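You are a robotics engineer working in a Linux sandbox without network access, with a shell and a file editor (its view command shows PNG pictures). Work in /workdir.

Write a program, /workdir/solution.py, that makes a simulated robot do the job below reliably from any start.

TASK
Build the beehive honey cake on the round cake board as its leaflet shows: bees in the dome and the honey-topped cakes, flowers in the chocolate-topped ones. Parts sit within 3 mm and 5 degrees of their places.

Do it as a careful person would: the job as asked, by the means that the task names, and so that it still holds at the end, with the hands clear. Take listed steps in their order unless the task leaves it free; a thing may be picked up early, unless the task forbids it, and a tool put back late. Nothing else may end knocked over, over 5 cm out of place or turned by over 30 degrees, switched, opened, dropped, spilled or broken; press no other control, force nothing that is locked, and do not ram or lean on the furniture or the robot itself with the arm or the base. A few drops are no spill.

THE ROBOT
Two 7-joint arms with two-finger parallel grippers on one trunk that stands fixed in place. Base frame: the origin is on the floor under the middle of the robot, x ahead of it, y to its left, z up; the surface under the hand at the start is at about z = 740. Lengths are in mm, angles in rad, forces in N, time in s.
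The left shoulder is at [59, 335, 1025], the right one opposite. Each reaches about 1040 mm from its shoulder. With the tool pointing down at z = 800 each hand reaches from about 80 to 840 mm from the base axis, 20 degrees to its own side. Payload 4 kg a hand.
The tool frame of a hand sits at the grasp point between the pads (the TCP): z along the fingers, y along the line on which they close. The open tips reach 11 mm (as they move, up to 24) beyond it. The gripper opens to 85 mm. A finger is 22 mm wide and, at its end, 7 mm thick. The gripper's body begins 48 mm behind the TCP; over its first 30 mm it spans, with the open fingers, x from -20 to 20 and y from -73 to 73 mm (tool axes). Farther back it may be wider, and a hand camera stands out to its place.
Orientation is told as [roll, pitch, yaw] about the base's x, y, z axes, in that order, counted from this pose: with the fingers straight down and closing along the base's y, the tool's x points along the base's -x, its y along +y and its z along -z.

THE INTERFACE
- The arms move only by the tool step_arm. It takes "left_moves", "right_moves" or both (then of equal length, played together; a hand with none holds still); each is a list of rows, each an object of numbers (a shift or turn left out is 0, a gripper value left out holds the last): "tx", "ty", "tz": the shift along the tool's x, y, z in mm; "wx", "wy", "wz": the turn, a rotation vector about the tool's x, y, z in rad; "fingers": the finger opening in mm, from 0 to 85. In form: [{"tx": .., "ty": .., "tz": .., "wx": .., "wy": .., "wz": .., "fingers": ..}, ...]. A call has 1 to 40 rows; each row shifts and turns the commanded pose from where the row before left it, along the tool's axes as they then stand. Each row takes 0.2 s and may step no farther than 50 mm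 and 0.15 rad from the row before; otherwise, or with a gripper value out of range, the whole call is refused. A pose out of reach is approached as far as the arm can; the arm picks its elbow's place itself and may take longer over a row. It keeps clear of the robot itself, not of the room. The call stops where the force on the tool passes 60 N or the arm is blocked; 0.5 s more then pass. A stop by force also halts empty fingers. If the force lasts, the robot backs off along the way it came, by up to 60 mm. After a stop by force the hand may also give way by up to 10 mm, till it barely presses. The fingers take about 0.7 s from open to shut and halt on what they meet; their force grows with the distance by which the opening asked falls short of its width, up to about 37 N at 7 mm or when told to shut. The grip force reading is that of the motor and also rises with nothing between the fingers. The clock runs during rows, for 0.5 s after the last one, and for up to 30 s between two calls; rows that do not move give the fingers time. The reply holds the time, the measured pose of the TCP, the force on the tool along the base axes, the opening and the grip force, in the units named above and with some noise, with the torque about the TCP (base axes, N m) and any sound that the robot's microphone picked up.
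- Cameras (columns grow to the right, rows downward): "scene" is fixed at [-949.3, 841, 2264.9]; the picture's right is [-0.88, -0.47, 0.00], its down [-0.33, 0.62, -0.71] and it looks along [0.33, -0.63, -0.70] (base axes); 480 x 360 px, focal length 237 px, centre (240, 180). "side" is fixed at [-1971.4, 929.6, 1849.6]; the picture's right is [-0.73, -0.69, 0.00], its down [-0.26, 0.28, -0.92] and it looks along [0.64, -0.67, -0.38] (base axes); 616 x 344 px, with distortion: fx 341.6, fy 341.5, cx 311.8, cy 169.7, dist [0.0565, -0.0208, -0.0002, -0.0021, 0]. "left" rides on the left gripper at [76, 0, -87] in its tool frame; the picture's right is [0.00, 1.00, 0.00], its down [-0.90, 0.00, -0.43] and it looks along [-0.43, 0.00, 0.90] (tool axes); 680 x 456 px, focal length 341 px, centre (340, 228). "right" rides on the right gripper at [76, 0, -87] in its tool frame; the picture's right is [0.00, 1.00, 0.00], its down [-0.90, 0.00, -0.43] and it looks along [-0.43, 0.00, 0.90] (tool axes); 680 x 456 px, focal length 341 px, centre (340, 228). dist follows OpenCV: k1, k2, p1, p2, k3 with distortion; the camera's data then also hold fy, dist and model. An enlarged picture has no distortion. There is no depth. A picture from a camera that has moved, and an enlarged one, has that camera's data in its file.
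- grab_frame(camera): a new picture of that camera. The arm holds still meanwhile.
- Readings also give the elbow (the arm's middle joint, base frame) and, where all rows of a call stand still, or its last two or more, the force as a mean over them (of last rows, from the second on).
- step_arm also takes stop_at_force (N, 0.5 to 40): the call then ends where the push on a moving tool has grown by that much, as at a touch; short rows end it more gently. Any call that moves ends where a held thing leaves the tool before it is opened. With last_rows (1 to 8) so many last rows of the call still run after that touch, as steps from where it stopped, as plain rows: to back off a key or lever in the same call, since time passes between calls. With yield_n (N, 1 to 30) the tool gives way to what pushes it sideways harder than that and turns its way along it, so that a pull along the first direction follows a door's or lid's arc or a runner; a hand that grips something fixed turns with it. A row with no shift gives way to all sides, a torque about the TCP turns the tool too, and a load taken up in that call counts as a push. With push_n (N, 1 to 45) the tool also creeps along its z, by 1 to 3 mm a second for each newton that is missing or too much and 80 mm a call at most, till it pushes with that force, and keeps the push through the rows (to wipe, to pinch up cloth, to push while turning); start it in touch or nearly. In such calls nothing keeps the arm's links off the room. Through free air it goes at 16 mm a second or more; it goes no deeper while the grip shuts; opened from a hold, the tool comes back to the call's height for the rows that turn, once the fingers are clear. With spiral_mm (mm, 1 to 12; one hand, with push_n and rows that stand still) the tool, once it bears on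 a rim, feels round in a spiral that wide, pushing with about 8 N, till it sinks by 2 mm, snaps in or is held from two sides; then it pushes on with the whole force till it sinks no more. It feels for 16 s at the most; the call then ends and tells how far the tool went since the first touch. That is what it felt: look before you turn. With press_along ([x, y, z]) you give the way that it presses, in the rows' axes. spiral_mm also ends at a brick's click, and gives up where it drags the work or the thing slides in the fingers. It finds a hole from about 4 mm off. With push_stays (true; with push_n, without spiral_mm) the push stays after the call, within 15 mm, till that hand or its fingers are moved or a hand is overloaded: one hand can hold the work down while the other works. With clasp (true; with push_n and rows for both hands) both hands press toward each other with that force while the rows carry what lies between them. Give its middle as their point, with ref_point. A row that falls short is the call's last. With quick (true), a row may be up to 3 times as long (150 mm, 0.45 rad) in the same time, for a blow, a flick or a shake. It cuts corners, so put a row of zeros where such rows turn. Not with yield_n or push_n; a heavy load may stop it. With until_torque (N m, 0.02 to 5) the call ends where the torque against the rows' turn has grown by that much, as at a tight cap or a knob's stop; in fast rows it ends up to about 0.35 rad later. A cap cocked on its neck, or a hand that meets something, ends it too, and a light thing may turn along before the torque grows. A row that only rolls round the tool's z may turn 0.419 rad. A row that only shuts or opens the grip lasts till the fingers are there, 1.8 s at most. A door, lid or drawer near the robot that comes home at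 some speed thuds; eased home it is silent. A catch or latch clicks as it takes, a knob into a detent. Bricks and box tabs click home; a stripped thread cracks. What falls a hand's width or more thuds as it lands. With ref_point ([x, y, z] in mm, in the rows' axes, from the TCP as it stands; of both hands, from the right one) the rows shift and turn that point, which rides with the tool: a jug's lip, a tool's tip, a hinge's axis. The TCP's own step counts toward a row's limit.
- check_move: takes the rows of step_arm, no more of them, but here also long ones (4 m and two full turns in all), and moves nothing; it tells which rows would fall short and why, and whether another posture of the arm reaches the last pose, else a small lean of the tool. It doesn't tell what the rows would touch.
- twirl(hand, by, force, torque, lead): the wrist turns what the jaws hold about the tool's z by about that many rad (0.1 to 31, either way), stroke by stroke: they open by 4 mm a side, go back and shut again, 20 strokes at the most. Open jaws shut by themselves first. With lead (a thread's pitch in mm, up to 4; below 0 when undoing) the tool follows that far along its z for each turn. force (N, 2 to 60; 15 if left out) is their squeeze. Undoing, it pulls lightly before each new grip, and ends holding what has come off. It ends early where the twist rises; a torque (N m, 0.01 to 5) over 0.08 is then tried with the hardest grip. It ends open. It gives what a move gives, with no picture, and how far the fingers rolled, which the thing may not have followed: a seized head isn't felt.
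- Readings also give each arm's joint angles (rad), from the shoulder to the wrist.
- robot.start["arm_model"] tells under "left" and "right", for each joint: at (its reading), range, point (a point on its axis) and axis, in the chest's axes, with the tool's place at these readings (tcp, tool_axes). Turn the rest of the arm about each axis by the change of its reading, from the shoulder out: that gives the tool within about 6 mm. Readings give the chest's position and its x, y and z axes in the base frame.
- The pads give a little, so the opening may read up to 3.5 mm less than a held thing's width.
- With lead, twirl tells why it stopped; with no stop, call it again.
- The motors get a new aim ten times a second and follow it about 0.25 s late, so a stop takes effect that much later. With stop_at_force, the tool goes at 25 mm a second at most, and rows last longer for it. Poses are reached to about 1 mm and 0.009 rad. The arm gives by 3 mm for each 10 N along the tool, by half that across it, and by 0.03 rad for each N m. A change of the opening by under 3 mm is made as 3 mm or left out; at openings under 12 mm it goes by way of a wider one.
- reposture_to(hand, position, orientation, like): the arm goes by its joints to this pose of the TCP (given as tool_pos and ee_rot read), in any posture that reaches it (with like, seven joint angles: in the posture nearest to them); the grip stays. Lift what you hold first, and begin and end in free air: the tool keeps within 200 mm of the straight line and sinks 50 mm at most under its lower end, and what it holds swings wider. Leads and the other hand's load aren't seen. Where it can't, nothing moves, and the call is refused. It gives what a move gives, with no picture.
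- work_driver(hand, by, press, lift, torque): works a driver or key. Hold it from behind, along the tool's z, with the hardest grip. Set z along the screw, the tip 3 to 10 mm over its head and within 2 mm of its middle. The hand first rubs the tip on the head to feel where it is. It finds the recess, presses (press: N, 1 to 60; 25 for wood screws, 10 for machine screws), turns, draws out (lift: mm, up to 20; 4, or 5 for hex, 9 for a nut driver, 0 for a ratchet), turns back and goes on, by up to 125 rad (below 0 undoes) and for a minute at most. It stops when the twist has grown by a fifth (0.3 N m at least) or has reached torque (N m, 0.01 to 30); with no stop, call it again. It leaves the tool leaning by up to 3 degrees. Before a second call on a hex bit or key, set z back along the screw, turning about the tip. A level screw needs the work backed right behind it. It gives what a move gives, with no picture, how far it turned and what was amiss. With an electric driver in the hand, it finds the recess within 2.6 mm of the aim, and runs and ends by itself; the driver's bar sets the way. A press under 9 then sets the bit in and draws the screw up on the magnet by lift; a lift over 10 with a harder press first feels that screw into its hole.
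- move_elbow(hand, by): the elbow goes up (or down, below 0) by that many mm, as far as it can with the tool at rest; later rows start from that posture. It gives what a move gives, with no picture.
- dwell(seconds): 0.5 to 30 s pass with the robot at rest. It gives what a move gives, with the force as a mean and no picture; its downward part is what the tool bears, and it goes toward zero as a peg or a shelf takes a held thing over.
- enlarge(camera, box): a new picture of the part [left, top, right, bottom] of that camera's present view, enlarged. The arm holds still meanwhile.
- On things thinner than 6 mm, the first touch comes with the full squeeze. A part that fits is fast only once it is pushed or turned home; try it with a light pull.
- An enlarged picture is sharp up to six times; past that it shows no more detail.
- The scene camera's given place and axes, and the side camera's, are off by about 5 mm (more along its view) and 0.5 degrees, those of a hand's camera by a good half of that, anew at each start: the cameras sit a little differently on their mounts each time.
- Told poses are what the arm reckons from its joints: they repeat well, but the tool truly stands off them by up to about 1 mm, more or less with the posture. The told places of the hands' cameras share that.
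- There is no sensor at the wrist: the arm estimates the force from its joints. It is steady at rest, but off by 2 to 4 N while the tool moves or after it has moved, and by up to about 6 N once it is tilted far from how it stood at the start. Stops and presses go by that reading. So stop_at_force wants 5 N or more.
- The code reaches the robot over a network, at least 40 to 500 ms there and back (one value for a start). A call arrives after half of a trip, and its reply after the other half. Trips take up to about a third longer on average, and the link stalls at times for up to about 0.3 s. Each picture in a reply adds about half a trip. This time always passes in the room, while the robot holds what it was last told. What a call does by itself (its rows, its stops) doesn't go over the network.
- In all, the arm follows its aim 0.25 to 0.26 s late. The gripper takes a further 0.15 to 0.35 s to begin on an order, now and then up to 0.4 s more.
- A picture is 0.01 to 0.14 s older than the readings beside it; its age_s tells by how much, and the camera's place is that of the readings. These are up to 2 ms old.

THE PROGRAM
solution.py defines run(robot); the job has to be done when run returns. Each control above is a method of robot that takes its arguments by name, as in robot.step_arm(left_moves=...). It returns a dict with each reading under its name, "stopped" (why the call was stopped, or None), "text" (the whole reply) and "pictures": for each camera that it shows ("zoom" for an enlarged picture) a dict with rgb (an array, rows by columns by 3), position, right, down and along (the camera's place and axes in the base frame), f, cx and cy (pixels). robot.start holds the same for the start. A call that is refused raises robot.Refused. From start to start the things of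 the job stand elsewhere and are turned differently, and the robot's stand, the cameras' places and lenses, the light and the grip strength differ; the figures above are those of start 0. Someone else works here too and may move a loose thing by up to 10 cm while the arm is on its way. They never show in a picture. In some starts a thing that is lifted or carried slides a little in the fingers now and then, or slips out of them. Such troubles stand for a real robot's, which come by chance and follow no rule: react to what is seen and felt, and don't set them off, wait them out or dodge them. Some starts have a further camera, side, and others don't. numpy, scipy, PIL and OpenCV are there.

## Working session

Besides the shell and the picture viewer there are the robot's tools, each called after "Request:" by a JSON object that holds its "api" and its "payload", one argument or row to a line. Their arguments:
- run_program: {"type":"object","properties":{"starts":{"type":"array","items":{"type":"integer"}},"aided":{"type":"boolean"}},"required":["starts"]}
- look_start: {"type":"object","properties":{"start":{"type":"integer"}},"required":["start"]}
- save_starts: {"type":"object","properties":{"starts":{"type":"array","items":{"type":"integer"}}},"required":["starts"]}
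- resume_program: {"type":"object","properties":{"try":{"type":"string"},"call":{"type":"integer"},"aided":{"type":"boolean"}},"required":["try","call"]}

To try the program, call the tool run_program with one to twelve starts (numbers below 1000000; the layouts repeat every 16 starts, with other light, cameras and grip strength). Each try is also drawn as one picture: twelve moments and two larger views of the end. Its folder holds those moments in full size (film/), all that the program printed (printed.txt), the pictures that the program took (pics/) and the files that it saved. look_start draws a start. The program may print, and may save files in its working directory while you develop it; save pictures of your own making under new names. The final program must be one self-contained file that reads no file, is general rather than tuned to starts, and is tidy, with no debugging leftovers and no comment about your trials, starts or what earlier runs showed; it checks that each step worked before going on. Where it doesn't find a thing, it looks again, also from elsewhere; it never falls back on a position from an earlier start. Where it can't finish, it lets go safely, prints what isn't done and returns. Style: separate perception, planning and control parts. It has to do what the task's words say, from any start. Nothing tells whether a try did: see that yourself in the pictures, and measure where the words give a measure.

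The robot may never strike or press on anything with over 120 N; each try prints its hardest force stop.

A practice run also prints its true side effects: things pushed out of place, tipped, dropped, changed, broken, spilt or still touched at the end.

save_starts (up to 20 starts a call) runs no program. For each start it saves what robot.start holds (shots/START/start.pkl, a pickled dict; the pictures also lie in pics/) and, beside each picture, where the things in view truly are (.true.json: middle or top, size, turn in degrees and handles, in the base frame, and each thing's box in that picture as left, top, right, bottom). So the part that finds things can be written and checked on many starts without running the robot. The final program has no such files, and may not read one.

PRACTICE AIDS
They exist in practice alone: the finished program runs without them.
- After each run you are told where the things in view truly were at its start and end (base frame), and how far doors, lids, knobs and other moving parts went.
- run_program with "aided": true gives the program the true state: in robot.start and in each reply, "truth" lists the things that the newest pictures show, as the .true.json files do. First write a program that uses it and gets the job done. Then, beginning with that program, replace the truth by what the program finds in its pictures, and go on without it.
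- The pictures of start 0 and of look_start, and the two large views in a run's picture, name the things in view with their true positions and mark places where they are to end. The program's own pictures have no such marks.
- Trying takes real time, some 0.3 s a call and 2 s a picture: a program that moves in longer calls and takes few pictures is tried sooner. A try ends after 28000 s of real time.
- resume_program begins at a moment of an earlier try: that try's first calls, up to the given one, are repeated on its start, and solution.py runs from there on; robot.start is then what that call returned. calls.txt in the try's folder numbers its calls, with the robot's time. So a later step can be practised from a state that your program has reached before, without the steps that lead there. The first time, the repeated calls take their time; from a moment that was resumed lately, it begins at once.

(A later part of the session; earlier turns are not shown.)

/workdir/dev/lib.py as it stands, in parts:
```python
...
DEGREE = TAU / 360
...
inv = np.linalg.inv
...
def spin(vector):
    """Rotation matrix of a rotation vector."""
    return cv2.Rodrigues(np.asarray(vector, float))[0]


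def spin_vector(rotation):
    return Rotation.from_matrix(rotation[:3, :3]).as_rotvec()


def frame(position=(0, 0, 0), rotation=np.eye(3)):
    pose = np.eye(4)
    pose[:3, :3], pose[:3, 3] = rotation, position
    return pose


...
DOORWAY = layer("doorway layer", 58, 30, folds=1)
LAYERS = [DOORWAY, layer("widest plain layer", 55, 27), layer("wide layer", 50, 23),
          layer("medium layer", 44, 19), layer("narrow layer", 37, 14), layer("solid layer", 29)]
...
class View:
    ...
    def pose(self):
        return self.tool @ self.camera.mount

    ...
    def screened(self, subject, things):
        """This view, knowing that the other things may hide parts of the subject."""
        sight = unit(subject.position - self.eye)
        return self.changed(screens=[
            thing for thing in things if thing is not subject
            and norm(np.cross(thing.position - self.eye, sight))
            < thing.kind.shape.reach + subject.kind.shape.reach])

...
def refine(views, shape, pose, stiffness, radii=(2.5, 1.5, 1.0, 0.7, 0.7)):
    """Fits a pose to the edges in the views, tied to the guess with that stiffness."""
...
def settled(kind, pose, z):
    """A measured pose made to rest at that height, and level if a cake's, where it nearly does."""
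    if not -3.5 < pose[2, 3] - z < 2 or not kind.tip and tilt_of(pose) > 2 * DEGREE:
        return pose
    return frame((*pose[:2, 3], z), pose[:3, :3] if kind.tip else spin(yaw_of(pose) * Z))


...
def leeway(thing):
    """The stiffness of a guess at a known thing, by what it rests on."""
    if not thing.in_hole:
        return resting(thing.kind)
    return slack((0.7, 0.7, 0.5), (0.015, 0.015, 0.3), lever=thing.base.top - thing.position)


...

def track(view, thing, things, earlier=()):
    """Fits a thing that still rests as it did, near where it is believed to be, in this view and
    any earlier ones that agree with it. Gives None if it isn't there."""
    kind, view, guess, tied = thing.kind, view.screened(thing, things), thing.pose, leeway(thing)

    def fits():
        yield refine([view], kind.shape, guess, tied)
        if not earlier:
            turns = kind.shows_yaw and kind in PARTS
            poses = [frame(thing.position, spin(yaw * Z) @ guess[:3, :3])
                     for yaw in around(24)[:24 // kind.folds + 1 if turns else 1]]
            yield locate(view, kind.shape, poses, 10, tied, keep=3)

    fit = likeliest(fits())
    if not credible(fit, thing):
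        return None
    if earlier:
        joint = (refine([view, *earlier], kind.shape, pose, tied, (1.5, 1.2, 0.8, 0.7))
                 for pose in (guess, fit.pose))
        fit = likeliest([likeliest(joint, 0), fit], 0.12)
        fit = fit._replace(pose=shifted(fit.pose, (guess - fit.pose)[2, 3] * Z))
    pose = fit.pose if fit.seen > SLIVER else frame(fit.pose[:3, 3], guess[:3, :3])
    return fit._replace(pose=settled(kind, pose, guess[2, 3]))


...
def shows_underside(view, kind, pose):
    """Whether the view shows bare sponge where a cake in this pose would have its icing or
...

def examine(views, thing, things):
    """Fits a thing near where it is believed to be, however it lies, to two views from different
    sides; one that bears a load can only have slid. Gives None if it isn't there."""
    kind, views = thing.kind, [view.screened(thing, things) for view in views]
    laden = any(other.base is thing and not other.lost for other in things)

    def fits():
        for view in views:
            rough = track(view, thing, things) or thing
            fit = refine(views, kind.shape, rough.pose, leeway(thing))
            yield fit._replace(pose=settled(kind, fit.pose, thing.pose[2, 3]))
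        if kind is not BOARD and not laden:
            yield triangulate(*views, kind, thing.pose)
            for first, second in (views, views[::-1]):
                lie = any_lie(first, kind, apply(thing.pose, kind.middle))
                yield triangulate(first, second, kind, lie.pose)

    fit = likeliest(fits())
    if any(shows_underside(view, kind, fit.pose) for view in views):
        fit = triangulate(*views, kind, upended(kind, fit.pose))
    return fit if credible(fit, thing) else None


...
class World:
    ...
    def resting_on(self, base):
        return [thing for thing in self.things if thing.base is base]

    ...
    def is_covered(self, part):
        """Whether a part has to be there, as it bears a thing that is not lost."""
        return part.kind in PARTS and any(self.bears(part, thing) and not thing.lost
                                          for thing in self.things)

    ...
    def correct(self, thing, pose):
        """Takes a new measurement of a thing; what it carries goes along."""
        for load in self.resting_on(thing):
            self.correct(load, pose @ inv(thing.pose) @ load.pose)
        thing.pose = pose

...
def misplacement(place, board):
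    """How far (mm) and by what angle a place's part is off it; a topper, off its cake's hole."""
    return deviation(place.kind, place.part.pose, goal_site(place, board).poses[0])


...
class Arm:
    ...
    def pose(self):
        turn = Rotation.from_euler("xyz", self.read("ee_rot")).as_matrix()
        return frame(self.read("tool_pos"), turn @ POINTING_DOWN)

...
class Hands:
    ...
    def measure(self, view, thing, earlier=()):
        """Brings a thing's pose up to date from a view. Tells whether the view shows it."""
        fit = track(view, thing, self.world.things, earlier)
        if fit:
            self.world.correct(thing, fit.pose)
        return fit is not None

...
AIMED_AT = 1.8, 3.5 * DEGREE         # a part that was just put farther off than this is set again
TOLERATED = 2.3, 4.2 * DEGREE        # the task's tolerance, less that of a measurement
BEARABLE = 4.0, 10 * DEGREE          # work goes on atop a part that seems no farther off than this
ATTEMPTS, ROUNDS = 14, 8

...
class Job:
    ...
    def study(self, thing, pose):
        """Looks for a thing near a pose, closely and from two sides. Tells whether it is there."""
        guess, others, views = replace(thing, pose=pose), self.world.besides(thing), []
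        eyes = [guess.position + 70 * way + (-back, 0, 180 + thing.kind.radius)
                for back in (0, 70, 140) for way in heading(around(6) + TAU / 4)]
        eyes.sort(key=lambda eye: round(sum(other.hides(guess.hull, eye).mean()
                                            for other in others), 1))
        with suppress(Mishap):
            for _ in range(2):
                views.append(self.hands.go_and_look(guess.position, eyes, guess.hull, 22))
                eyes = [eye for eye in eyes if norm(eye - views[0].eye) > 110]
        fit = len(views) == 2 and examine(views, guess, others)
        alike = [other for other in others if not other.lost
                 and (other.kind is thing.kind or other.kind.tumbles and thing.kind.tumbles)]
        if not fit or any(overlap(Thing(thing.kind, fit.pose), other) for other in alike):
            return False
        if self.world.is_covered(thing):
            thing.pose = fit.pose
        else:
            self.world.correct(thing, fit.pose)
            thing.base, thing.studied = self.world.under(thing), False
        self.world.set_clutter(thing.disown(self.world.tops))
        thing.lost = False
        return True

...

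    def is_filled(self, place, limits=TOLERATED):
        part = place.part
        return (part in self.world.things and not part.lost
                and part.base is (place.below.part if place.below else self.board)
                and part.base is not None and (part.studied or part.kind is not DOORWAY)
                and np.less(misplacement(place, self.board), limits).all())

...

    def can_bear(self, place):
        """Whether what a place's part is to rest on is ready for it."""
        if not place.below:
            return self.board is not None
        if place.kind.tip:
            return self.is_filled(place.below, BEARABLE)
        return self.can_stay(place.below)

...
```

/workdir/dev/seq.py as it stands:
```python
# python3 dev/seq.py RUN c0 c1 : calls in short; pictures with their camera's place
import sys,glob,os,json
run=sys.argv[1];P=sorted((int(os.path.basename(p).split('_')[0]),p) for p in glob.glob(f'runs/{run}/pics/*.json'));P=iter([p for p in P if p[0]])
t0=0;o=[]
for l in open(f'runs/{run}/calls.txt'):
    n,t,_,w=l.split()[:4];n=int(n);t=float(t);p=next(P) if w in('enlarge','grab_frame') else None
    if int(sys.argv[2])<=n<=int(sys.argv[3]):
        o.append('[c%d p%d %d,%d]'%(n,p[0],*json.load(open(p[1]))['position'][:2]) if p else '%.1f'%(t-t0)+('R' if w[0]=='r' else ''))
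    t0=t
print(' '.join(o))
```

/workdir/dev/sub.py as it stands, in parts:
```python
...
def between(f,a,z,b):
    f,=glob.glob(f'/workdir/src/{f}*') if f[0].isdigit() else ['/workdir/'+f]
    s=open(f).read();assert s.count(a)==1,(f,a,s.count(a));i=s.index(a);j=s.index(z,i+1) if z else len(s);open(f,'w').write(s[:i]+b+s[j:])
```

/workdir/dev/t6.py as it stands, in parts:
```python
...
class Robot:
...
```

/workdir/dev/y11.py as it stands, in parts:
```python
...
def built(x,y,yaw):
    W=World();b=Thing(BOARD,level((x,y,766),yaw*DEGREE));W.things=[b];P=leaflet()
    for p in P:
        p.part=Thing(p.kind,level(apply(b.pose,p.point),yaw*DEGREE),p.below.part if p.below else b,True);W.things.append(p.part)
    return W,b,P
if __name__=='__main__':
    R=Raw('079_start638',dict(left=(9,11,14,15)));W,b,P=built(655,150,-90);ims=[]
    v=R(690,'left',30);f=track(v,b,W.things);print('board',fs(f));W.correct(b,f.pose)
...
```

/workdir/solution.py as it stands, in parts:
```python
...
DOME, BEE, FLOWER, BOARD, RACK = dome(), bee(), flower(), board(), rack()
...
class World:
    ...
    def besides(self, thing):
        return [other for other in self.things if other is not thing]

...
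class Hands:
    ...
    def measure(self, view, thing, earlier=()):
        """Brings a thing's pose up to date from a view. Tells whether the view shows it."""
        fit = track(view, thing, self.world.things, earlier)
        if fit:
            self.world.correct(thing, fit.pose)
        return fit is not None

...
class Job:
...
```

View /workdir/view/a.png

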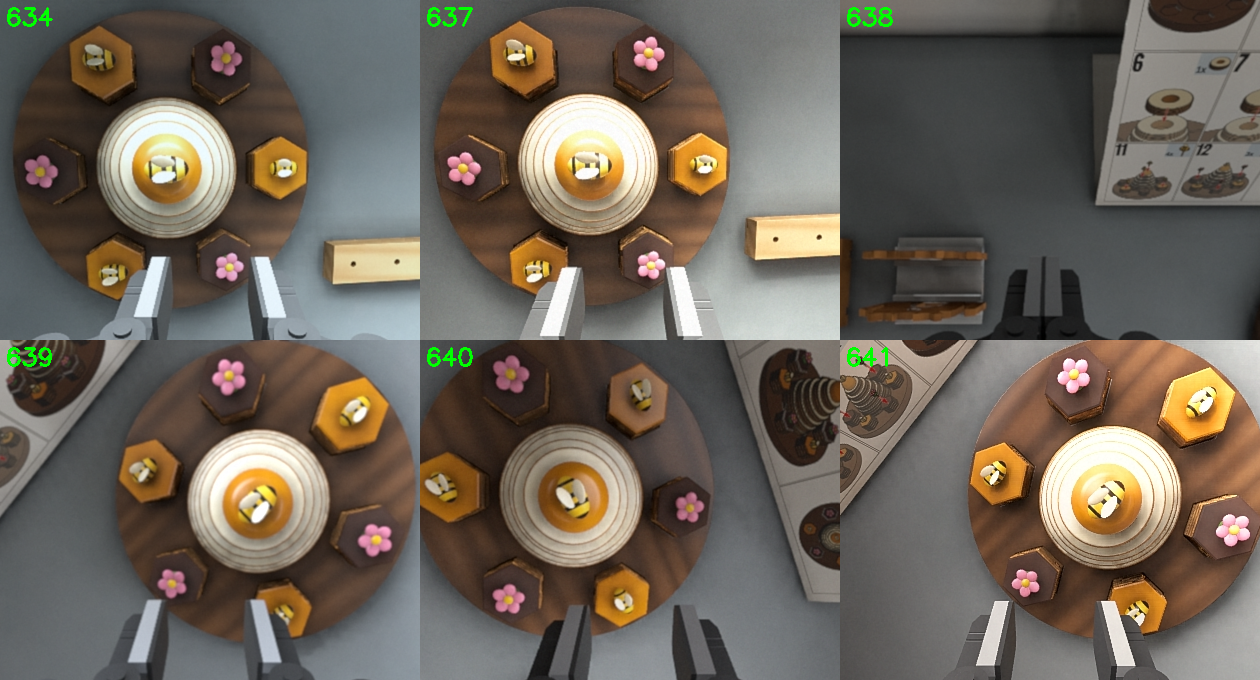

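```bash
cd /workdir && export OMP_NUM_THREADS=1 && grep "PLAN \(narrow\|solid\|medium\|wide\|dome\|doorw\)[a-z ]* \[.* \(7[6-9]\|8.\).\.\]" runs/0[4-7]*/log.txt | grep -v HELD | cut -c6-110 | head -50; cat > dev/e_e.py <<'EOF'
from dev.sub import *
sub('27_','''def track(view, thing, things, earlier=()):
    """Fits a thing that still rests as it did, near where it is believed to be, in this view and
    any earlier ones that agree with it. Gives None if it isn't there."""
    kind, view, guess, tied = thing.kind, view.screened(thing, things), thing.pose, leeway(thing)
''','''def slid(guess, pose):
    """A thing's pose once it has slid and turned on its surface as far as a measured pose says."""
    return frame((*pose[:2, 3], guess[2, 3]),
                 spin(spin_vector(pose @ inv(guess)) * Z) @ guess[:3, :3])


def track(view, thing, things, earlier=()):
    """Fits a thing that still rests as it did, near where it is believed to be, in this view and
    any earlier ones that agree with it. Gives None if it isn't there."""
    kind, view, guess, tied = thing.kind, view.screened(thing, things), thing.pose, leeway(thing)
''')
sub('27_','''def examine(views, thing, things):
''','''def examine(views, thing, things, laden):
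''')
sub('27_','''    laden = any(other.base is thing and not other.lost for other in things)

    def fits():
        for view in views:
            rough = track(view, thing, things) or thing
            fit = refine(views, kind.shape, rough.pose, leeway(thing))
            yield fit._replace(pose=settled(kind, fit.pose, thing.pose[2, 3]))
''','''
    def fits():
        for view in views:
            rough = track(view, thing, things) or thing
            fit = refine(views, kind.shape, rough.pose, leeway(thing))
            yield fit._replace(pose=settled(kind, fit.pose, thing.pose[2, 3]))
''')
sub('27_','''    if any(shows_underside(view, kind, fit.pose) for view in views):
''','''    if laden:
        fit = fit._replace(pose=slid(thing.pose, fit.pose))
    elif any(shows_underside(view, kind, fit.pose) for view in views):
''')
sub('44_','''        """Brings a thing's pose up to date from a view. Tells whether the view shows it."""
        fit = track(view, thing, self.world.things, earlier)
        if fit:
            self.world.correct(thing, fit.pose)
''','''        """Brings a thing's pose up to date from a view; one that bears a load can only have slid.
        Tells whether the view shows it."""
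        fit, laden = track(view, thing, self.world.things, earlier), self.world.is_covered(thing)
        if fit:
            self.world.correct(thing, slid(thing.pose, fit.pose) if laden else fit.pose)
''')
sub('50_','''        fit = len(views) == 2 and examine(views, guess, others)
''','''        laden = self.world.is_covered(thing)
        fit = len(views) == 2 and examine(views, guess, others, laden)
''')
sub('50_','''        if self.world.is_covered(thing):
            thing.pose = fit.pose
''','''        if laden:
            thing.pose = fit.pose
''')
sub('50_','''TOLERATED = 2.3, 4.2 * DEGREE        # the task's tolerance, less that of a measurement
''','''TOLERATED = 2.3, 4.2 * DEGREE        # the task's tolerance, less that of a measurement
ALLOWED = 3.0, 5 * DEGREE            # the hive is only taken down for a layer farther off than this
''')
between('50_','    def is_filled(','    def can_bear(','''    def is_filled(self, place, limits=None):
        part = place.part
        buried = place.kind in LAYERS and part and self.world.is_covered(part)
        limits = limits or (ALLOWED if buried else TOLERATED)
        return (part in self.world.things and not part.lost
                and part.base is (place.below.part if place.below else self.board)
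                and part.base is not None and (part.studied or part.kind is not DOORWAY)
                and np.less(misplacement(place, self.board), limits).all())

    def can_stay(self, place):
        """Whether a place's part sits well enough. A cake that is still bare is easily reset."""
        bare = not (place.kind.tip or self.world.resting_on(place.part))
        return self.is_filled(place, AIMED_AT if bare else None)

''')
EOF
PYTHONPATH=. python3 dev/e_e.py && python3 build.py && awk 'length>100{print FILENAME": "FNR}' src/*; diff -r bak/src_q src; grep -n "def spin_vector" -A6 src/00*; cat build.py
```

```text
040_start233/log.txt:1183 c71 PLAN dome [656. 150. 856.] 1s left cost 0.0 w40.0 lean 0 az -15 cam- > goal
040_start233/log.txt:1221 c86 PLAN solid layer [656. 150. 840.] 1s left cost 0.1 w58.0 lean 0 az -15 cam-
040_start233/log.txt:1246 c101 PLAN narrow layer [656. 150. 824.] 1s left cost 0.1 w74.0 lean 0 az -15 ca
040_start233/log.txt:1276 c119 PLAN medium layer [656. 150. 808.] 1s left cost 0.4 w17.0 lean 0 az -15 ca
040_start233/log.txt:1305 c138 PLAN wide layer [656. 150. 792.] 1s left cost 0.5 w26.4 lean 0 az -15 cam-
040_start233/log.txt:1334 c157 PLAN widest plain layer [658. 151. 776.] 0s left cost 0.1 w35.3 lean 0 az 
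063_start403/log.txt: 237 c163 PLAN medium layer [657.   1. 808.] 0s left cost 0.9 w17.0 lean 0 az -0 cam
066_start501/log.txt:1249 c257 PLAN dome [645. 154. 856.] 0s left cost 0.1 w40.0 lean 0 az -14 cam- > goa
066_start501/log.txt:1587 c419 PLAN dome [641. 160. 856.] 0s left cost 0.1 w40.0 lean 0 az -14 cam- > goa
070_start610/log.txt:2324 c753 PLAN wide layer [620.  53. 792.] 0s None
070_start610/log.txt:2331 c755 PLAN wide layer [620.  53. 792.] 0s None
070_start610/log.txt:2415 c800 PLAN wide layer [620.  53. 792.] 0s None
070_start610/log.txt:2420 c801 PLAN wide layer [620.  53. 792.] 0s None
070_start610/log.txt:2505 c845 PLAN wide layer [620.  53. 792.] 0s None
070_start610/log.txt:2514 c847 PLAN wide layer [620.  53. 792.] 0s None
070_start610/log.txt:2593 c893 PLAN wide layer [620.  53. 792.] 0s None
070_start610/log.txt:2598 c894 PLAN wide layer [620.  53. 792.] 0s None
070_start610/log.txt:2682 c942 PLAN wide layer [620.  53. 792.] 0s None
070_start610/log.txt:2687 c943 PLAN wide layer [620.  53. 792.] 0s None
070_start610/log.txt:2764 c990 PLAN wide layer [620.  53. 792.] 0s None
070_start610/log.txt:2770 c991 PLAN wide layer [620.  53. 792.] 0s None
070_start610/log.txt:2855 c1038 PLAN wide layer [620.  53. 792.] 0s None
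070_start610/log.txt:2863 c1040 PLAN wide layer [620.  53. 792.] 0s None
070_start610/log.txt:2863 c1040 PLAN wide layer [620.  53. 792.] 0s None
070_start610/log.txt:2863 c1040 PLAN wide layer [620.  53. 792.] 0s None
070_start610/log.txt:2863 c1040 PLAN wide layer [620.  53. 792.] 0s None
070_start610/log.txt:2863 c1040 PLAN wide layer [620.  53. 792.] 0s None
070_start610/log.txt:2863 c1040 PLAN wide layer [620.  53. 792.] 0s None
070_start610/log.txt:2863 c1040 PLAN wide layer [620.  53. 792.] 0s None
070_start610/log.txt:2863 c1040 PLAN wide layer [620.  53. 792.] 0s None
071_start613/log.txt:1673 c394 PLAN dome [642. 158. 856.] 1s left cost 0.1 w40.0 lean 0 az -14 cam- > goa
071_start613/log.txt:1713 c416 PLAN solid layer [642. 158. 840.] 1s left cost 0.1 w58.0 lean 0 az -14 cam
071_start613/log.txt:1743 c437 PLAN narrow layer [642. 158. 824.] 1s left cost 0.1 w74.0 lean 0 az -14 ca
071_start613/log.txt:1770 c455 PLAN medium layer [643. 159. 808.] 1s left cost 0.6 w17.0 lean 0 az -14 ca
071_start613/log.txt:1795 c472 PLAN wide layer [643. 159. 792.] 0s left cost 0.0 w26.4 lean 0 az -14 cam-
diff -r bak/src_q/27_track.py src/27_track.py
28a29,34
> def slid(guess, pose):
>     """A thing's pose once it has slid and turned on its surface as far as a measured pose says."""
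>     return frame((*pose[:2, 3], guess[2, 3]),
>                  spin(spin_vector(pose @ inv(guess)) * Z) @ guess[:3, :3])
> 
> 
104c110
< def examine(views, thing, things):
---
> def examine(views, thing, things, laden):
108d113
<     laden = any(other.base is thing and not other.lost for other in things)
122c127,129
<     if any(shows_underside(view, kind, fit.pose) for view in views):
---
>     if laden:
>         fit = fit._replace(pose=slid(thing.pose, fit.pose))
>     elif any(shows_underside(view, kind, fit.pose) for view in views):
diff -r bak/src_q/44_hands.py src/44_hands.py
58,59c58,60
<         """Brings a thing's pose up to date from a view. Tells whether the view shows it."""
<         fit = track(view, thing, self.world.things, earlier)
---
>         """Brings a thing's pose up to date from a view; one that bears a load can only have slid.
>         Tells whether the view shows it."""
>         fit, laden = track(view, thing, self.world.things, earlier), self.world.is_covered(thing)
61c62
<             self.world.correct(thing, fit.pose)
---
>             self.world.correct(thing, slid(thing.pose, fit.pose) if laden else fit.pose)
diff -r bak/src_q/50_job.py src/50_job.py
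6a7
> ALLOWED = 3.0, 5 * DEGREE            # the hive is only taken down for a layer farther off than this
76c77,78
<         fit = len(views) == 2 and examine(views, guess, others)
---
>         laden = self.world.is_covered(thing)
>         fit = len(views) == 2 and examine(views, guess, others, laden)
81c83
<         if self.world.is_covered(thing):
---
>         if laden:
146c148
<     def is_filled(self, place, limits=TOLERATED):
---
>     def is_filled(self, place, limits=None):
147a150,151
>         buried = place.kind in LAYERS and part and self.world.is_covered(part)
>         limits = limits or (ALLOWED if buried else TOLERATED)
156c160
<         return self.is_filled(place, AIMED_AT if bare else TOLERATED)
---
>         return self.is_filled(place, AIMED_AT if bare else None)
42:def spin_vector(rotation):
43-    return Rotation.from_matrix(rotation[:3, :3]).as_rotvec()
44-
45-
46-def frame(position=(0, 0, 0), rotation=np.eye(3)):
47-    pose = np.eye(4)
48-    pose[:3, :3], pose[:3, 3] = rotation, position
import glob,sys
src=''.join(open(f).read() for f in sorted(glob.glob('/workdir/src/*.py')))
open('/workdir/dev/lib.py','w').write(src.rstrip()+'\n')
if len(sys.argv)>1:
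    extra=''.join('\n\n'+open(f).read() for f in sys.argv[1:] if f!='final')
    open('/workdir/solution.py','w').write(src.rstrip()+'\n'+extra)
```

```bash
cd /workdir && export OMP_NUM_THREADS=1 && cat > dev/e_f.py <<'EOF'
from dev.sub import *
sub('44_','''        """Brings a thing's pose up to date from a view; one that bears a load can only have slid.
        Tells whether the view shows it."""
        fit, laden = track(view, thing, self.world.things, earlier), self.world.is_covered(thing)
        if fit:
            self.world.correct(thing, slid(thing.pose, fit.pose) if laden else fit.pose)
''','''        """Brings a thing's pose up to date from a view; the board, or a part that bears a load,
        can only have slid. Tells whether the view shows it."""
        fit = track(view, thing, self.world.things, earlier)
        if fit:
            slides = thing.kind is BOARD or self.world.is_covered(thing)
            self.world.correct(thing, slid(thing.pose, fit.pose) if slides else fit.pose)
''')
EOF
PYTHONPATH=. python3 dev/e_f.py && python3 build.py && cat > dev/y13.py <<'EOF'
from dev.y11 import *
from dev.t6 import Robot
R=Raw('079_start638',dict(left=(9,11,14,15)));M=R.cam['left'].mount
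for dz in (0,-1.5,-3,2):
    R.cam['left'].mount=M@frame(dz*Z)
    j=Job(Robot());W,b,j.places=built(655,150,-90);j.world=j.hands.world=W
    ok=j.hands.measure(R(690,'left',30),b);v=R(691,'left',30);o=[]
    for p in j.places[:7]:
        raw=track(v,p.part,W.things);m=j.hands.measure(v,p.part);o.append('%s %.1f(raw dz %.1f)'%(bool(m and j.is_filled(p)),misplacement(p,b)[0],raw.pose[2,3]-p.part.pose[2,3]))
    m=j.hands.measure(R(692,'left',30),j.places[13].part);print(dz,ok,*o,'| bee',m,j.is_filled(j.places[13]),[j.can_stay(p) for p in j.places].count(True))
R.cam['left'].mount=M
for pair in ((694,696),(698,700)):
    V=[R(i,'left',30) for i in pair]
    for p in j.places[:6]:
        f=examine(V,replace(p.part),W.besides(p.part),True);print(pair,p.kind.name,f and fs(f))
j=Job(Robot());print([j.is_filled(p) for p in j.places][:3],j.can_stay(j.places[0]))
EOF
python3 -m dev.y13; python3 build.py final && cp solution.py bak/solution_r.py && rm -rf bak/src_r && cp -r src bak/src_r; awk 'length>100' solution.py | wc -l; python3 -m pyflakes solution.py 2>&1 | head
```

```text
left 0.7325454739587647 [-0.11 -2.15  3.4 ]
0 True True 0.3(raw dz 0.0) True 0.3(raw dz 0.0) True 0.7(raw dz 0.0) True 0.8(raw dz 0.0) True 0.1(raw dz 0.0) True 0.3(raw dz 0.0) True 0.2(raw dz 0.0) | bee True True 20
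-1.5 True True 0.3(raw dz 2.7) True 0.3(raw dz 2.1) True 0.6(raw dz 0.0) True 0.8(raw dz 0.0) True 0.1(raw dz 0.0) True 0.3(raw dz 0.0) True 0.1(raw dz 0.0) | bee True True 20
-3 True True 0.7(raw dz 2.7) True 0.6(raw dz 2.1) True 0.6(raw dz 0.0) True 0.9(raw dz 0.0) True 0.4(raw dz 0.0) True 0.7(raw dz 0.0) True 0.2(raw dz 0.0) | bee True True 20
2 True True 0.5(raw dz 0.0) True 0.5(raw dz 0.0) True 0.9(raw dz 0.0) True 0.8(raw dz 0.0) True 0.4(raw dz 0.0) True 0.1(raw dz 0.0) True 0.6(raw dz 0.0) | bee True True 20
(694, 696) doorway layer [656.04 148.54 760.  ] yaw -89.9 tilt 0.0 q 0.83 seen 0.27
(694, 696) widest plain layer [655.43 149.21 776.  ] yaw -89.9 tilt 0.0 q 0.76 seen 0.33
(694, 696) wide layer [655.65 148.39 792.  ] yaw -89.9 tilt 0.0 q 0.77 seen 0.48
(694, 696) medium layer [655.4  148.54 808.  ] yaw -89.9 tilt 0.0 q 0.80 seen 0.50
(694, 696) narrow layer [656.12 149.55 824.  ] yaw -89.9 tilt 0.0 q 0.91 seen 0.50
(694, 696) solid layer [655.81 149.56 840.  ] yaw -89.9 tilt 0.0 q 0.89 seen 0.98
(698, 700) doorway layer [654.89 150.3  760.  ] yaw -89.9 tilt 0.0 q 0.69 seen 0.27
(698, 700) widest plain layer [655.4  150.42 776.  ] yaw -89.9 tilt 0.0 q 0.64 seen 0.49
(698, 700) wide layer [655.49 149.39 792.  ] yaw -89.9 tilt 0.0 q 0.70 seen 0.50
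(698, 700) medium layer [655.21 149.37 808.  ] yaw -89.9 tilt 0.0 q 0.70 seen 0.50
(698, 700) narrow layer [655.59 150.25 824.  ] yaw -89.9 tilt 0.0 q 0.71 seen 0.50
(698, 700) solid layer [655.26 148.96 840.  ] yaw -89.9 tilt 0.0 q 0.73 seen 0.98
[False, False, False] False
0
python3.13: No module named pyflakes
```

Request:
{"api": "run_program", "payload": {
  "starts": [642,643,644,646,649,650]
}}

```text
start 642: the program ran to its end; ended at 1192 s after 642 calls; force stops 0; side effects: none; picture: runs/082_start642/film.png
truly, at the start (base frame, mm): round cake board middle [619.0, 47.0, 753.0], turned -89.0 degrees; doorway cake layer middle [463.0, 438.0, 748.0], turned -132.0 degrees; widest plain cake layer middle [640.0, 268.0, 748.0], turned -177.0 degrees; wide cake layer middle [804.0, 395.0, 748.0], turned 60.0 degrees; medium cake layer middle [507.0, 274.0, 748.0], turned -174.0 degrees; narrow cake layer middle [743.0, -218.0, 748.0], turned 2.0 degrees; solid cake layer middle [663.0, -350.0, 748.0], turned -6.0 degrees; glazed cake dome middle [575.0, -467.0, 751.0], turned -152.0 degrees; honey-topped comb cake middle [796.0, -318.0, 756.0], turned 45.0 degrees; chocolate-topped comb cake middle [398.0, 44.0, 756.0], turned 35.0 degrees; honey-topped comb cake middle [655.0, -220.0, 756.0], turned -63.0 degrees; chocolate-topped comb cake middle [402.0, -414.0, 756.0], turned 67.0 degrees; honey-topped comb cake middle [704.0, -123.0, 756.0], turned -88.0 degrees; chocolate-topped comb cake middle [594.0, -139.0, 756.0], turned -170.0 degrees; sugar bee middle [430.0, -254.0, 747.0], turned 63.0 degrees; sugar flower middle [384.0, -177.0, 756.0], turned 16.0 degrees
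truly, at the end (base frame, mm): round cake board middle [619.0, 47.0, 753.0], turned -89.0 degrees; doorway cake layer middle [619.0, 47.0, 768.0], turned -89.0 degrees; widest plain cake layer middle [619.0, 47.0, 784.0], turned 153.0 degrees; wide cake layer middle [620.0, 47.0, 800.0], turned 91.0 degrees; medium cake layer middle [619.0, 47.0, 816.0], turned 172.0 degrees; narrow cake layer middle [618.0, 47.0, 832.0], turned 19.0 degrees; solid cake layer middle [620.0, 47.0, 848.0], turned -20.0 degrees; glazed cake dome middle [620.0, 47.0, 867.0], turned 174.0 degrees; honey-topped comb cake middle [621.0, -45.0, 776.0], turned 91.0 degrees; chocolate-topped comb cake middle [617.0, 138.0, 776.0], turned 151.0 degrees; honey-topped comb cake middle [697.0, 94.0, 776.0], turned -89.0 degrees; chocolate-topped comb cake middle [542.0, -1.0, 776.0], turned -149.0 degrees; honey-topped comb cake middle [540.0, 90.0, 776.0], turned 31.0 degrees; chocolate-topped comb cake middle [698.0, 3.0, 776.0], turned 91.0 degrees; sugar bee middle [540.0, 90.0, 791.0], turned -88.0 degrees; sugar flower middle [617.0, 138.0, 790.0], turned 127.0 degrees
sugar flower: stopped in row 9 (left hand): the held thing left the tool

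start 643: the program ran to its end; ended at 1082 s after 661 calls; force stops 0; side effects: none; picture: runs/082_start643/film.png
truly, at the start (base frame, mm): round cake board middle [655.0, 0.0, 753.0], turned -90.0 degrees; doorway cake layer middle [427.0, 327.0, 748.0], turned -157.0 degrees; widest plain cake layer middle [740.0, 212.0, 748.0], turned -88.0 degrees; wide cake layer middle [621.0, 393.0, 748.0], turned -91.0 degrees; medium cake layer middle [592.0, 249.0, 748.0], turned -103.0 degrees; narrow cake layer middle [770.0, -184.0, 748.0], turned -84.0 degrees; solid cake layer middle [725.0, -401.0, 748.0], turned 123.0 degrees; glazed cake dome middle [782.0, -301.0, 751.0], turned -10.0 degrees; honey-topped comb cake middle [362.0, -307.0, 756.0], turned 141.0 degrees; chocolate-topped comb cake middle [680.0, -176.0, 756.0], turned -63.0 degrees; honey-topped comb cake middle [885.0, -324.0, 756.0], turned 142.0 degrees; chocolate-topped comb cake middle [372.0, -412.0, 756.0], turned -9.0 degrees; honey-topped comb cake middle [714.0, -311.0, 756.0], turned -94.0 degrees; chocolate-topped comb cake middle [398.0, -218.0, 756.0], turned -30.0 degrees; sugar bee middle [478.0, 46.0, 747.0], turned -78.0 degrees; sugar flower middle [465.0, -16.0, 756.0], turned -18.0 degrees
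truly, at the end (base frame, mm): round cake board middle [655.0, 0.0, 753.0], turned -90.0 degrees; doorway cake layer middle [655.0, 0.0, 768.0], turned -90.0 degrees; widest plain cake layer middle [655.0, 0.0, 784.0], turned -103.0 degrees; wide cake layer middle [655.0, 0.0, 800.0], turned -122.0 degrees; medium cake layer middle [655.0, 0.0, 816.0], turned -118.0 degrees; narrow cake layer middle [655.0, 0.0, 832.0], turned -71.0 degrees; solid cake layer middle [656.0, 1.0, 848.0], turned 123.0 degrees; glazed cake dome middle [655.0, 0.0, 867.0], turned 19.0 degrees; honey-topped comb cake middle [655.0, -90.0, 776.0], turned -30.0 degrees; chocolate-topped comb cake middle [734.0, -44.0, 776.0], turned -150.0 degrees; honey-topped comb cake middle [576.0, 46.0, 776.0], turned 30.0 degrees; chocolate-topped comb cake middle [655.0, 92.0, 776.0], turned -90.0 degrees; honey-topped comb cake middle [734.0, 46.0, 776.0], turned 30.0 degrees; chocolate-topped comb cake middle [577.0, -45.0, 776.0], turned -90.0 degrees; sugar bee middle [656.0, 0.0, 877.0], turned -90.0 degrees; star die middle [355.0, -628.0, 763.0], turned -90.0 degrees
honey-topped cake: stopped in row 7 (right hand): the held thing left the tool
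honey-topped cake: stopped in row 7 (right hand): the held thing left the tool
sugar bee: the sugar bee isn't where it was
sugar bee: it has turned in the fingers

start 644: the program ran to its end; ended at 1239 s after 678 calls; force stops 0; side effects: none; picture: runs/082_start644/film.png
truly, at the start (base frame, mm): round cake board middle [605.0, 100.0, 753.0], turned -90.0 degrees; doorway cake layer middle [532.0, 479.0, 748.0], turned 60.0 degrees; widest plain cake layer middle [688.0, 300.0, 748.0], turned -93.0 degrees; wide cake layer middle [711.0, 455.0, 748.0], turned -84.0 degrees; medium cake layer middle [549.0, 309.0, 748.0], turned -109.0 degrees; narrow cake layer middle [768.0, -155.0, 748.0], turned -90.0 degrees; solid cake layer middle [871.0, -233.0, 748.0], turned -63.0 degrees; glazed cake dome middle [597.0, -383.0, 751.0], turned 80.0 degrees; honey-topped comb cake middle [663.0, -231.0, 756.0], turned -170.0 degrees; chocolate-topped comb cake middle [584.0, -88.0, 756.0], turned 159.0 degrees; honey-topped comb cake middle [758.0, -387.0, 756.0], turned -54.0 degrees; chocolate-topped comb cake middle [555.0, -202.0, 756.0], turned 112.0 degrees; honey-topped comb cake middle [671.0, -344.0, 756.0], turned -140.0 degrees; chocolate-topped comb cake middle [577.0, -278.0, 756.0], turned -178.0 degrees; sugar bee middle [384.0, -216.0, 747.0], turned 81.0 degrees; sugar flower middle [386.0, 8.0, 756.0], turned -102.0 degrees
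truly, at the end (base frame, mm): round cake board middle [605.0, 100.0, 753.0], turned -90.0 degrees; doorway cake layer middle [605.0, 100.0, 768.0], turned -91.0 degrees; widest plain cake layer middle [605.0, 100.0, 784.0], turned -122.0 degrees; wide cake layer middle [605.0, 100.0, 800.0], turned -129.0 degrees; medium cake layer middle [605.0, 100.0, 816.0], turned -140.0 degrees; narrow cake layer middle [604.0, 100.0, 832.0], turned -60.0 degrees; solid cake layer middle [605.0, 101.0, 848.0], turned 12.0 degrees; glazed cake dome middle [604.0, 100.0, 867.0], turned 51.0 degrees; honey-topped comb cake middle [606.0, 10.0, 776.0], turned 90.0 degrees; chocolate-topped comb cake middle [604.0, 191.0, 776.0], turned -91.0 degrees; honey-topped comb cake middle [525.0, 146.0, 776.0], turned -30.0 degrees; chocolate-topped comb cake middle [684.0, 55.0, 776.0], turned 90.0 degrees; honey-topped comb cake middle [684.0, 146.0, 776.0], turned 89.0 degrees; chocolate-topped comb cake middle [526.0, 55.0, 776.0], turned -150.0 degrees; sugar bee middle [684.0, 146.0, 791.0], turned -90.0 degrees; sugar flower middle [684.0, 55.0, 790.0], turned -90.0 degrees
honey-topped cake: the honey-topped cake isn't where it was
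honey-topped cake: the honey-topped cake isn't where it was
chocolate-topped cake: stopped in row 6 (right hand): the held thing left the tool
sugar flower: the sugar flower isn't where it was

start 646: the program ran to its end; ended at 1276 s after 622 calls; force stops 0; side effects: none; picture: runs/082_start646/film.png
truly, at the start (base frame, mm): round cake board middle [637.0, 147.0, 753.0], turned -89.0 degrees; doorway cake layer middle [586.0, 485.0, 748.0], turned -102.0 degrees; widest plain cake layer middle [748.0, 353.0, 748.0], turned -91.0 degrees; wide cake layer middle [768.0, 511.0, 748.0], turned -1.0 degrees; medium cake layer middle [563.0, 338.0, 748.0], turned -86.0 degrees; narrow cake layer middle [790.0, -55.0, 748.0], turned -90.0 degrees; solid cake layer middle [800.0, -324.0, 748.0], turned -145.0 degrees; glazed cake dome middle [788.0, -216.0, 751.0], turned -141.0 degrees; honey-topped comb cake middle [691.0, -247.0, 756.0], turned -99.0 degrees; chocolate-topped comb cake middle [648.0, -54.0, 756.0], turned -97.0 degrees; honey-topped comb cake middle [712.0, -167.0, 756.0], turned -109.0 degrees; chocolate-topped comb cake middle [628.0, -166.0, 756.0], turned -64.0 degrees; honey-topped comb cake middle [510.0, -363.0, 756.0], turned 153.0 degrees; chocolate-topped comb cake middle [369.0, -96.0, 756.0], turned -76.0 degrees; sugar bee middle [488.0, -214.0, 747.0], turned 152.0 degrees; sugar flower middle [457.0, 50.0, 756.0], turned 126.0 degrees
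truly, at the end (base frame, mm): round cake board middle [637.0, 147.0, 753.0], turned -89.0 degrees; doorway cake layer middle [636.0, 147.0, 768.0], turned -88.0 degrees; widest plain cake layer middle [637.0, 147.0, 784.0], turned -104.0 degrees; wide cake layer middle [637.0, 147.0, 800.0], turned -15.0 degrees; medium cake layer middle [636.0, 147.0, 816.0], turned -99.0 degrees; narrow cake layer middle [636.0, 147.0, 832.0], turned -29.0 degrees; solid cake layer middle [637.0, 147.0, 848.0], turned -130.0 degrees; glazed cake dome middle [637.0, 148.0, 867.0], turned -64.0 degrees; honey-topped comb cake middle [714.0, 194.0, 776.0], turned -28.0 degrees; chocolate-topped comb cake middle [634.0, 239.0, 776.0], turned -148.0 degrees; honey-topped comb cake middle [556.0, 191.0, 776.0], turned -89.0 degrees; chocolate-topped comb cake middle [717.0, 104.0, 776.0], turned -88.0 degrees; honey-topped comb cake middle [639.0, 56.0, 776.0], turned -89.0 degrees; chocolate-topped comb cake middle [559.0, 100.0, 776.0], turned -148.0 degrees; sugar bee middle [637.0, 148.0, 877.0], turned -88.0 degrees; star die middle [355.0, -478.0, 763.0], turned -90.0 degrees

start 649: the program ran to its end; ended at 1158 s after 681 calls; force stops 0; side effects: none; picture: runs/082_start649/film.png
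truly, at the start (base frame, mm): round cake board middle [655.0, 150.0, 753.0], turned -90.0 degrees; doorway cake layer middle [404.0, 486.0, 748.0], turned -83.0 degrees; widest plain cake layer middle [613.0, 392.0, 748.0], turned -89.0 degrees; wide cake layer middle [854.0, 494.0, 748.0], turned -77.0 degrees; medium cake layer middle [430.0, 342.0, 748.0], turned -113.0 degrees; narrow cake layer middle [792.0, -358.0, 748.0], turned 23.0 degrees; solid cake layer middle [806.0, -147.0, 748.0], turned -69.0 degrees; glazed cake dome middle [777.0, -241.0, 751.0], turned -171.0 degrees; honey-topped comb cake middle [621.0, -50.0, 756.0], turned -114.0 degrees; chocolate-topped comb cake middle [700.0, -88.0, 756.0], turned -103.0 degrees; honey-topped comb cake middle [696.0, -169.0, 756.0], turned 10.0 degrees; chocolate-topped comb cake middle [466.0, 31.0, 756.0], turned 29.0 degrees; honey-topped comb cake middle [463.0, -120.0, 756.0], turned -153.0 degrees; chocolate-topped comb cake middle [918.0, -141.0, 756.0], turned 12.0 degrees; sugar bee middle [638.0, -238.0, 747.0], turned -119.0 degrees; sugar flower middle [780.0, -22.0, 756.0], turned -20.0 degrees
truly, at the end (base frame, mm): round cake board middle [658.0, 210.0, 753.0], turned -88.0 degrees; doorway cake layer middle [659.0, 210.0, 768.0], turned -89.0 degrees; widest plain cake layer middle [658.0, 209.0, 784.0], turned -103.0 degrees; wide cake layer middle [658.0, 210.0, 800.0], turned -157.0 degrees; medium cake layer middle [659.0, 210.0, 816.0], turned -126.0 degrees; narrow cake layer middle [658.0, 210.0, 832.0], turned 115.0 degrees; solid cake layer middle [658.0, 210.0, 848.0], turned -67.0 degrees; glazed cake dome middle [658.0, 209.0, 867.0], turned -110.0 degrees; honey-topped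 comb cake middle [661.0, 119.0, 776.0], turned -148.0 degrees; chocolate-topped comb cake middle [654.0, 301.0, 776.0], turned -148.0 degrees; honey-topped comb cake middle [577.0, 251.0, 776.0], turned -88.0 degrees; chocolate-topped comb cake middle [738.0, 167.0, 776.0], turned 92.0 degrees; honey-topped comb cake middle [735.0, 258.0, 776.0], turned -88.0 degrees; chocolate-topped comb cake middle [581.0, 161.0, 776.0], turned -28.0 degrees; sugar bee middle [658.0, 209.0, 877.0], turned -88.0 degrees; sugar flower middle [581.0, 161.0, 790.0], turned 56.0 degrees
doorway layer: the board isn't where it was
wide layer: the wide layer isn't where it was
wide layer: the widest plain layer isn't where it was

start 650: the program ran to its end; ended at 1784 s after 1085 calls; force stops 1, the hardest at 60 N; side effects: none; picture: runs/082_start650/film.png
truly, at the start (base frame, mm): round cake board middle [588.0, 104.0, 753.0], turned -90.0 degrees; doorway cake layer middle [426.0, 375.0, 748.0], turned -119.0 degrees; widest plain cake layer middle [695.0, 305.0, 748.0], turned -90.0 degrees; wide cake layer middle [828.0, 437.0, 748.0], turned -73.0 degrees; medium cake layer middle [566.0, 349.0, 748.0], turned 1.0 degrees; narrow cake layer middle [698.0, -207.0, 748.0], turned -157.0 degrees; solid cake layer middle [792.0, -373.0, 748.0], turned -177.0 degrees; glazed cake dome middle [590.0, -202.0, 751.0], turned 125.0 degrees; honey-topped comb cake middle [642.0, -416.0, 756.0], turned 20.0 degrees; chocolate-topped comb cake middle [321.0, -124.0, 756.0], turned 71.0 degrees; honey-topped comb cake middle [409.0, -287.0, 756.0], turned 114.0 degrees; chocolate-topped comb cake middle [536.0, -441.0, 756.0], turned -154.0 degrees;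 honey-topped comb cake middle [393.0, 4.0, 756.0], turned -84.0 degrees; chocolate-topped comb cake middle [810.0, -232.0, 756.0], turned 66.0 degrees; sugar bee middle [690.0, -114.0, 747.0], turned -116.0 degrees; sugar flower middle [541.0, -129.0, 756.0], turned 93.0 degrees
truly, at the end (base frame, mm): round cake board middle [588.0, 104.0, 753.0], turned -90.0 degrees; doorway cake layer middle [588.0, 103.0, 768.0], turned -89.0 degrees; widest plain cake layer middle [587.0, 105.0, 784.0], turned -142.0 degrees; wide cake layer middle [587.0, 104.0, 800.0], turned -42.0 degrees; medium cake layer middle [588.0, 104.0, 816.0], turned -29.0 degrees; narrow cake layer middle [587.0, 105.0, 832.0], turned -95.0 degrees; solid cake layer middle [587.0, 104.0, 848.0], turned -161.0 degrees; glazed cake dome middle [588.0, 104.0, 867.0], turned -139.0 degrees; honey-topped comb cake middle [666.0, 150.0, 776.0], turned 30.0 degrees; chocolate-topped comb cake middle [588.0, 196.0, 776.0], turned -149.0 degrees; honey-topped comb cake middle [509.0, 150.0, 776.0], turned -30.0 degrees; chocolate-topped comb cake middle [509.0, 59.0, 776.0], turned 150.0 degrees; honey-topped comb cake middle [588.0, 14.0, 776.0], turned -90.0 degrees; chocolate-topped comb cake middle [667.0, 59.0, 776.0], turned 30.0 degrees; sugar bee middle [588.0, 14.0, 791.0], turned -89.0 degrees; sugar flower middle [509.0, 58.0, 790.0], turned 126.0 degrees
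widest plain layer: the widest plain layer isn't where it was
wide layer: stopped in row 7 (left hand): the force on the tool passed its limit at 60 N (the readings are from after the stop)
sugar bee: the sugar bee isn't where it was
narrow layer: it lies otherwise than it seemed
narrow layer: the narrow layer isn't where it was
wide layer: the wide layer isn't where it was
```

```bash
cd /workdir && export OMP_NUM_THREADS=1; diff solution.py bak/solution_r.py && echo "solution = r"; python3 -m dev.sum 082; python3 dev/seq.py 082_start650 78 260 | fold -w 220
```

```text
solution = r
1.2 [c79 p92 760,509] 24.7 [c81 p95 392,-480] 7.3 2.4 [c84 p99 391,-616] 23.7 [c86 p102 372,-451] 4.6 [c88 p104 374,-591] 21.5 [c90 p107 637,-716] 5.1 [c92 p109 555,-612] 23.0 [c94 p112 623,-1] 3.6 [c96 p114 625,-142] 21
.7 [c98 p117 426,185] 6.2 1.6R 3.7 [c102 p121 617,368] 4.2 [c104 p124 438,607] 2.1 6.1 [c107 p127 274,379] 6.3 2.7 1.4 [c111 p132 496,339] 1.8 [c113 p134 495,338] 2.0 1.6 1.9 [c117 p138 494,338] 3.0 [c119 p141 667,105] 1
.9 [c121 p143 665,105] 1.3 1.9 1.9 2.4 2.0 [c127 p149 665,104] 4.5 [c129 p152 353,97] 1.4 3.9 [c132 p155 771,305] 1.8 [c134 p157 772,305] 1.8 2.7 [c137 p160 700,376] 5.3 [c139 p163 630,264] 5.5 [c141 p165 699,305] 2.4 [c
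143 p167 689,438] 4.7 [c145 p169 623,325] 4.4 [c147 p172 752,405] 1.8 [c149 p174 752,405] 2.0 1.6 1.9 [c153 p178 752,405] 2.8 [c155 p180 655,64] 1.9 [c157 p182 655,64] 1.3 1.1 2.0 1.6 2.0 [c163 p189 655,64] 1.4 3.4 [c166
 p192 862,447] 1.6 [c168 p194 864,447] 2.4 1.5 2.0 [c172 p198 864,446] 3.9 [c174 p201 620,121] 1.8 [c176 p203 621,123] 1.3 1.1 1.2 1.9 1.9 [c182 p209 619,125] 3.3 4.1 1.2 1.9 2.2 [c188 p216 705,471] 4.7 [c190 p218 638,35
8] 4.0 [c192 p220 704,396] 2.3 [c194 p222 814,395] 3.0 [c196 p224 703,512] 2.2 [c198 p226 594,401] 3.4 [c200 p229 705,290] 5.3 1.9R 2.0 [c204 p233 485,-460] 1.2 [c206 p235 484,-421] 2.6 [c208 p237 484,-141] 1.2 [c210 p23
9 484,-100] 2.4 [c212 p241 612,-141] 1.2 [c214 p243 611,-102] 3.2 [c216 p245 612,-462] 1.2 [c218 p248 612,-421] 2.0 [c220 p250 644,-461] 1.2 [c222 p252 644,-421] 2.6 [c224 p254 644,-140] 1.2 [c226 p256 644,-101] 1.8 [c22
8 p258 729,-141] 1.2 [c230 p260 729,-102] 3.2 [c232 p262 729,-461] 1.2 [c234 p264 729,-421] 3.4 1.0 1.9 [c238 p268 487,409] 1.1 [c240 p270 487,449] 3.0 [c242 p273 487,109] 1.2 [c244 p275 487,149] 2.4 [c246 p277 613,109] 
1.2 [c248 p279 613,149] 2.6 [c250 p281 613,410] 1.2 [c252 p283 613,449] 2.0 [c254 p285 646,409] 1.2 [c256 p287 646,449] 3.0 [c258 p289 646,109] 1.2 [c260 p291 646,149]
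```

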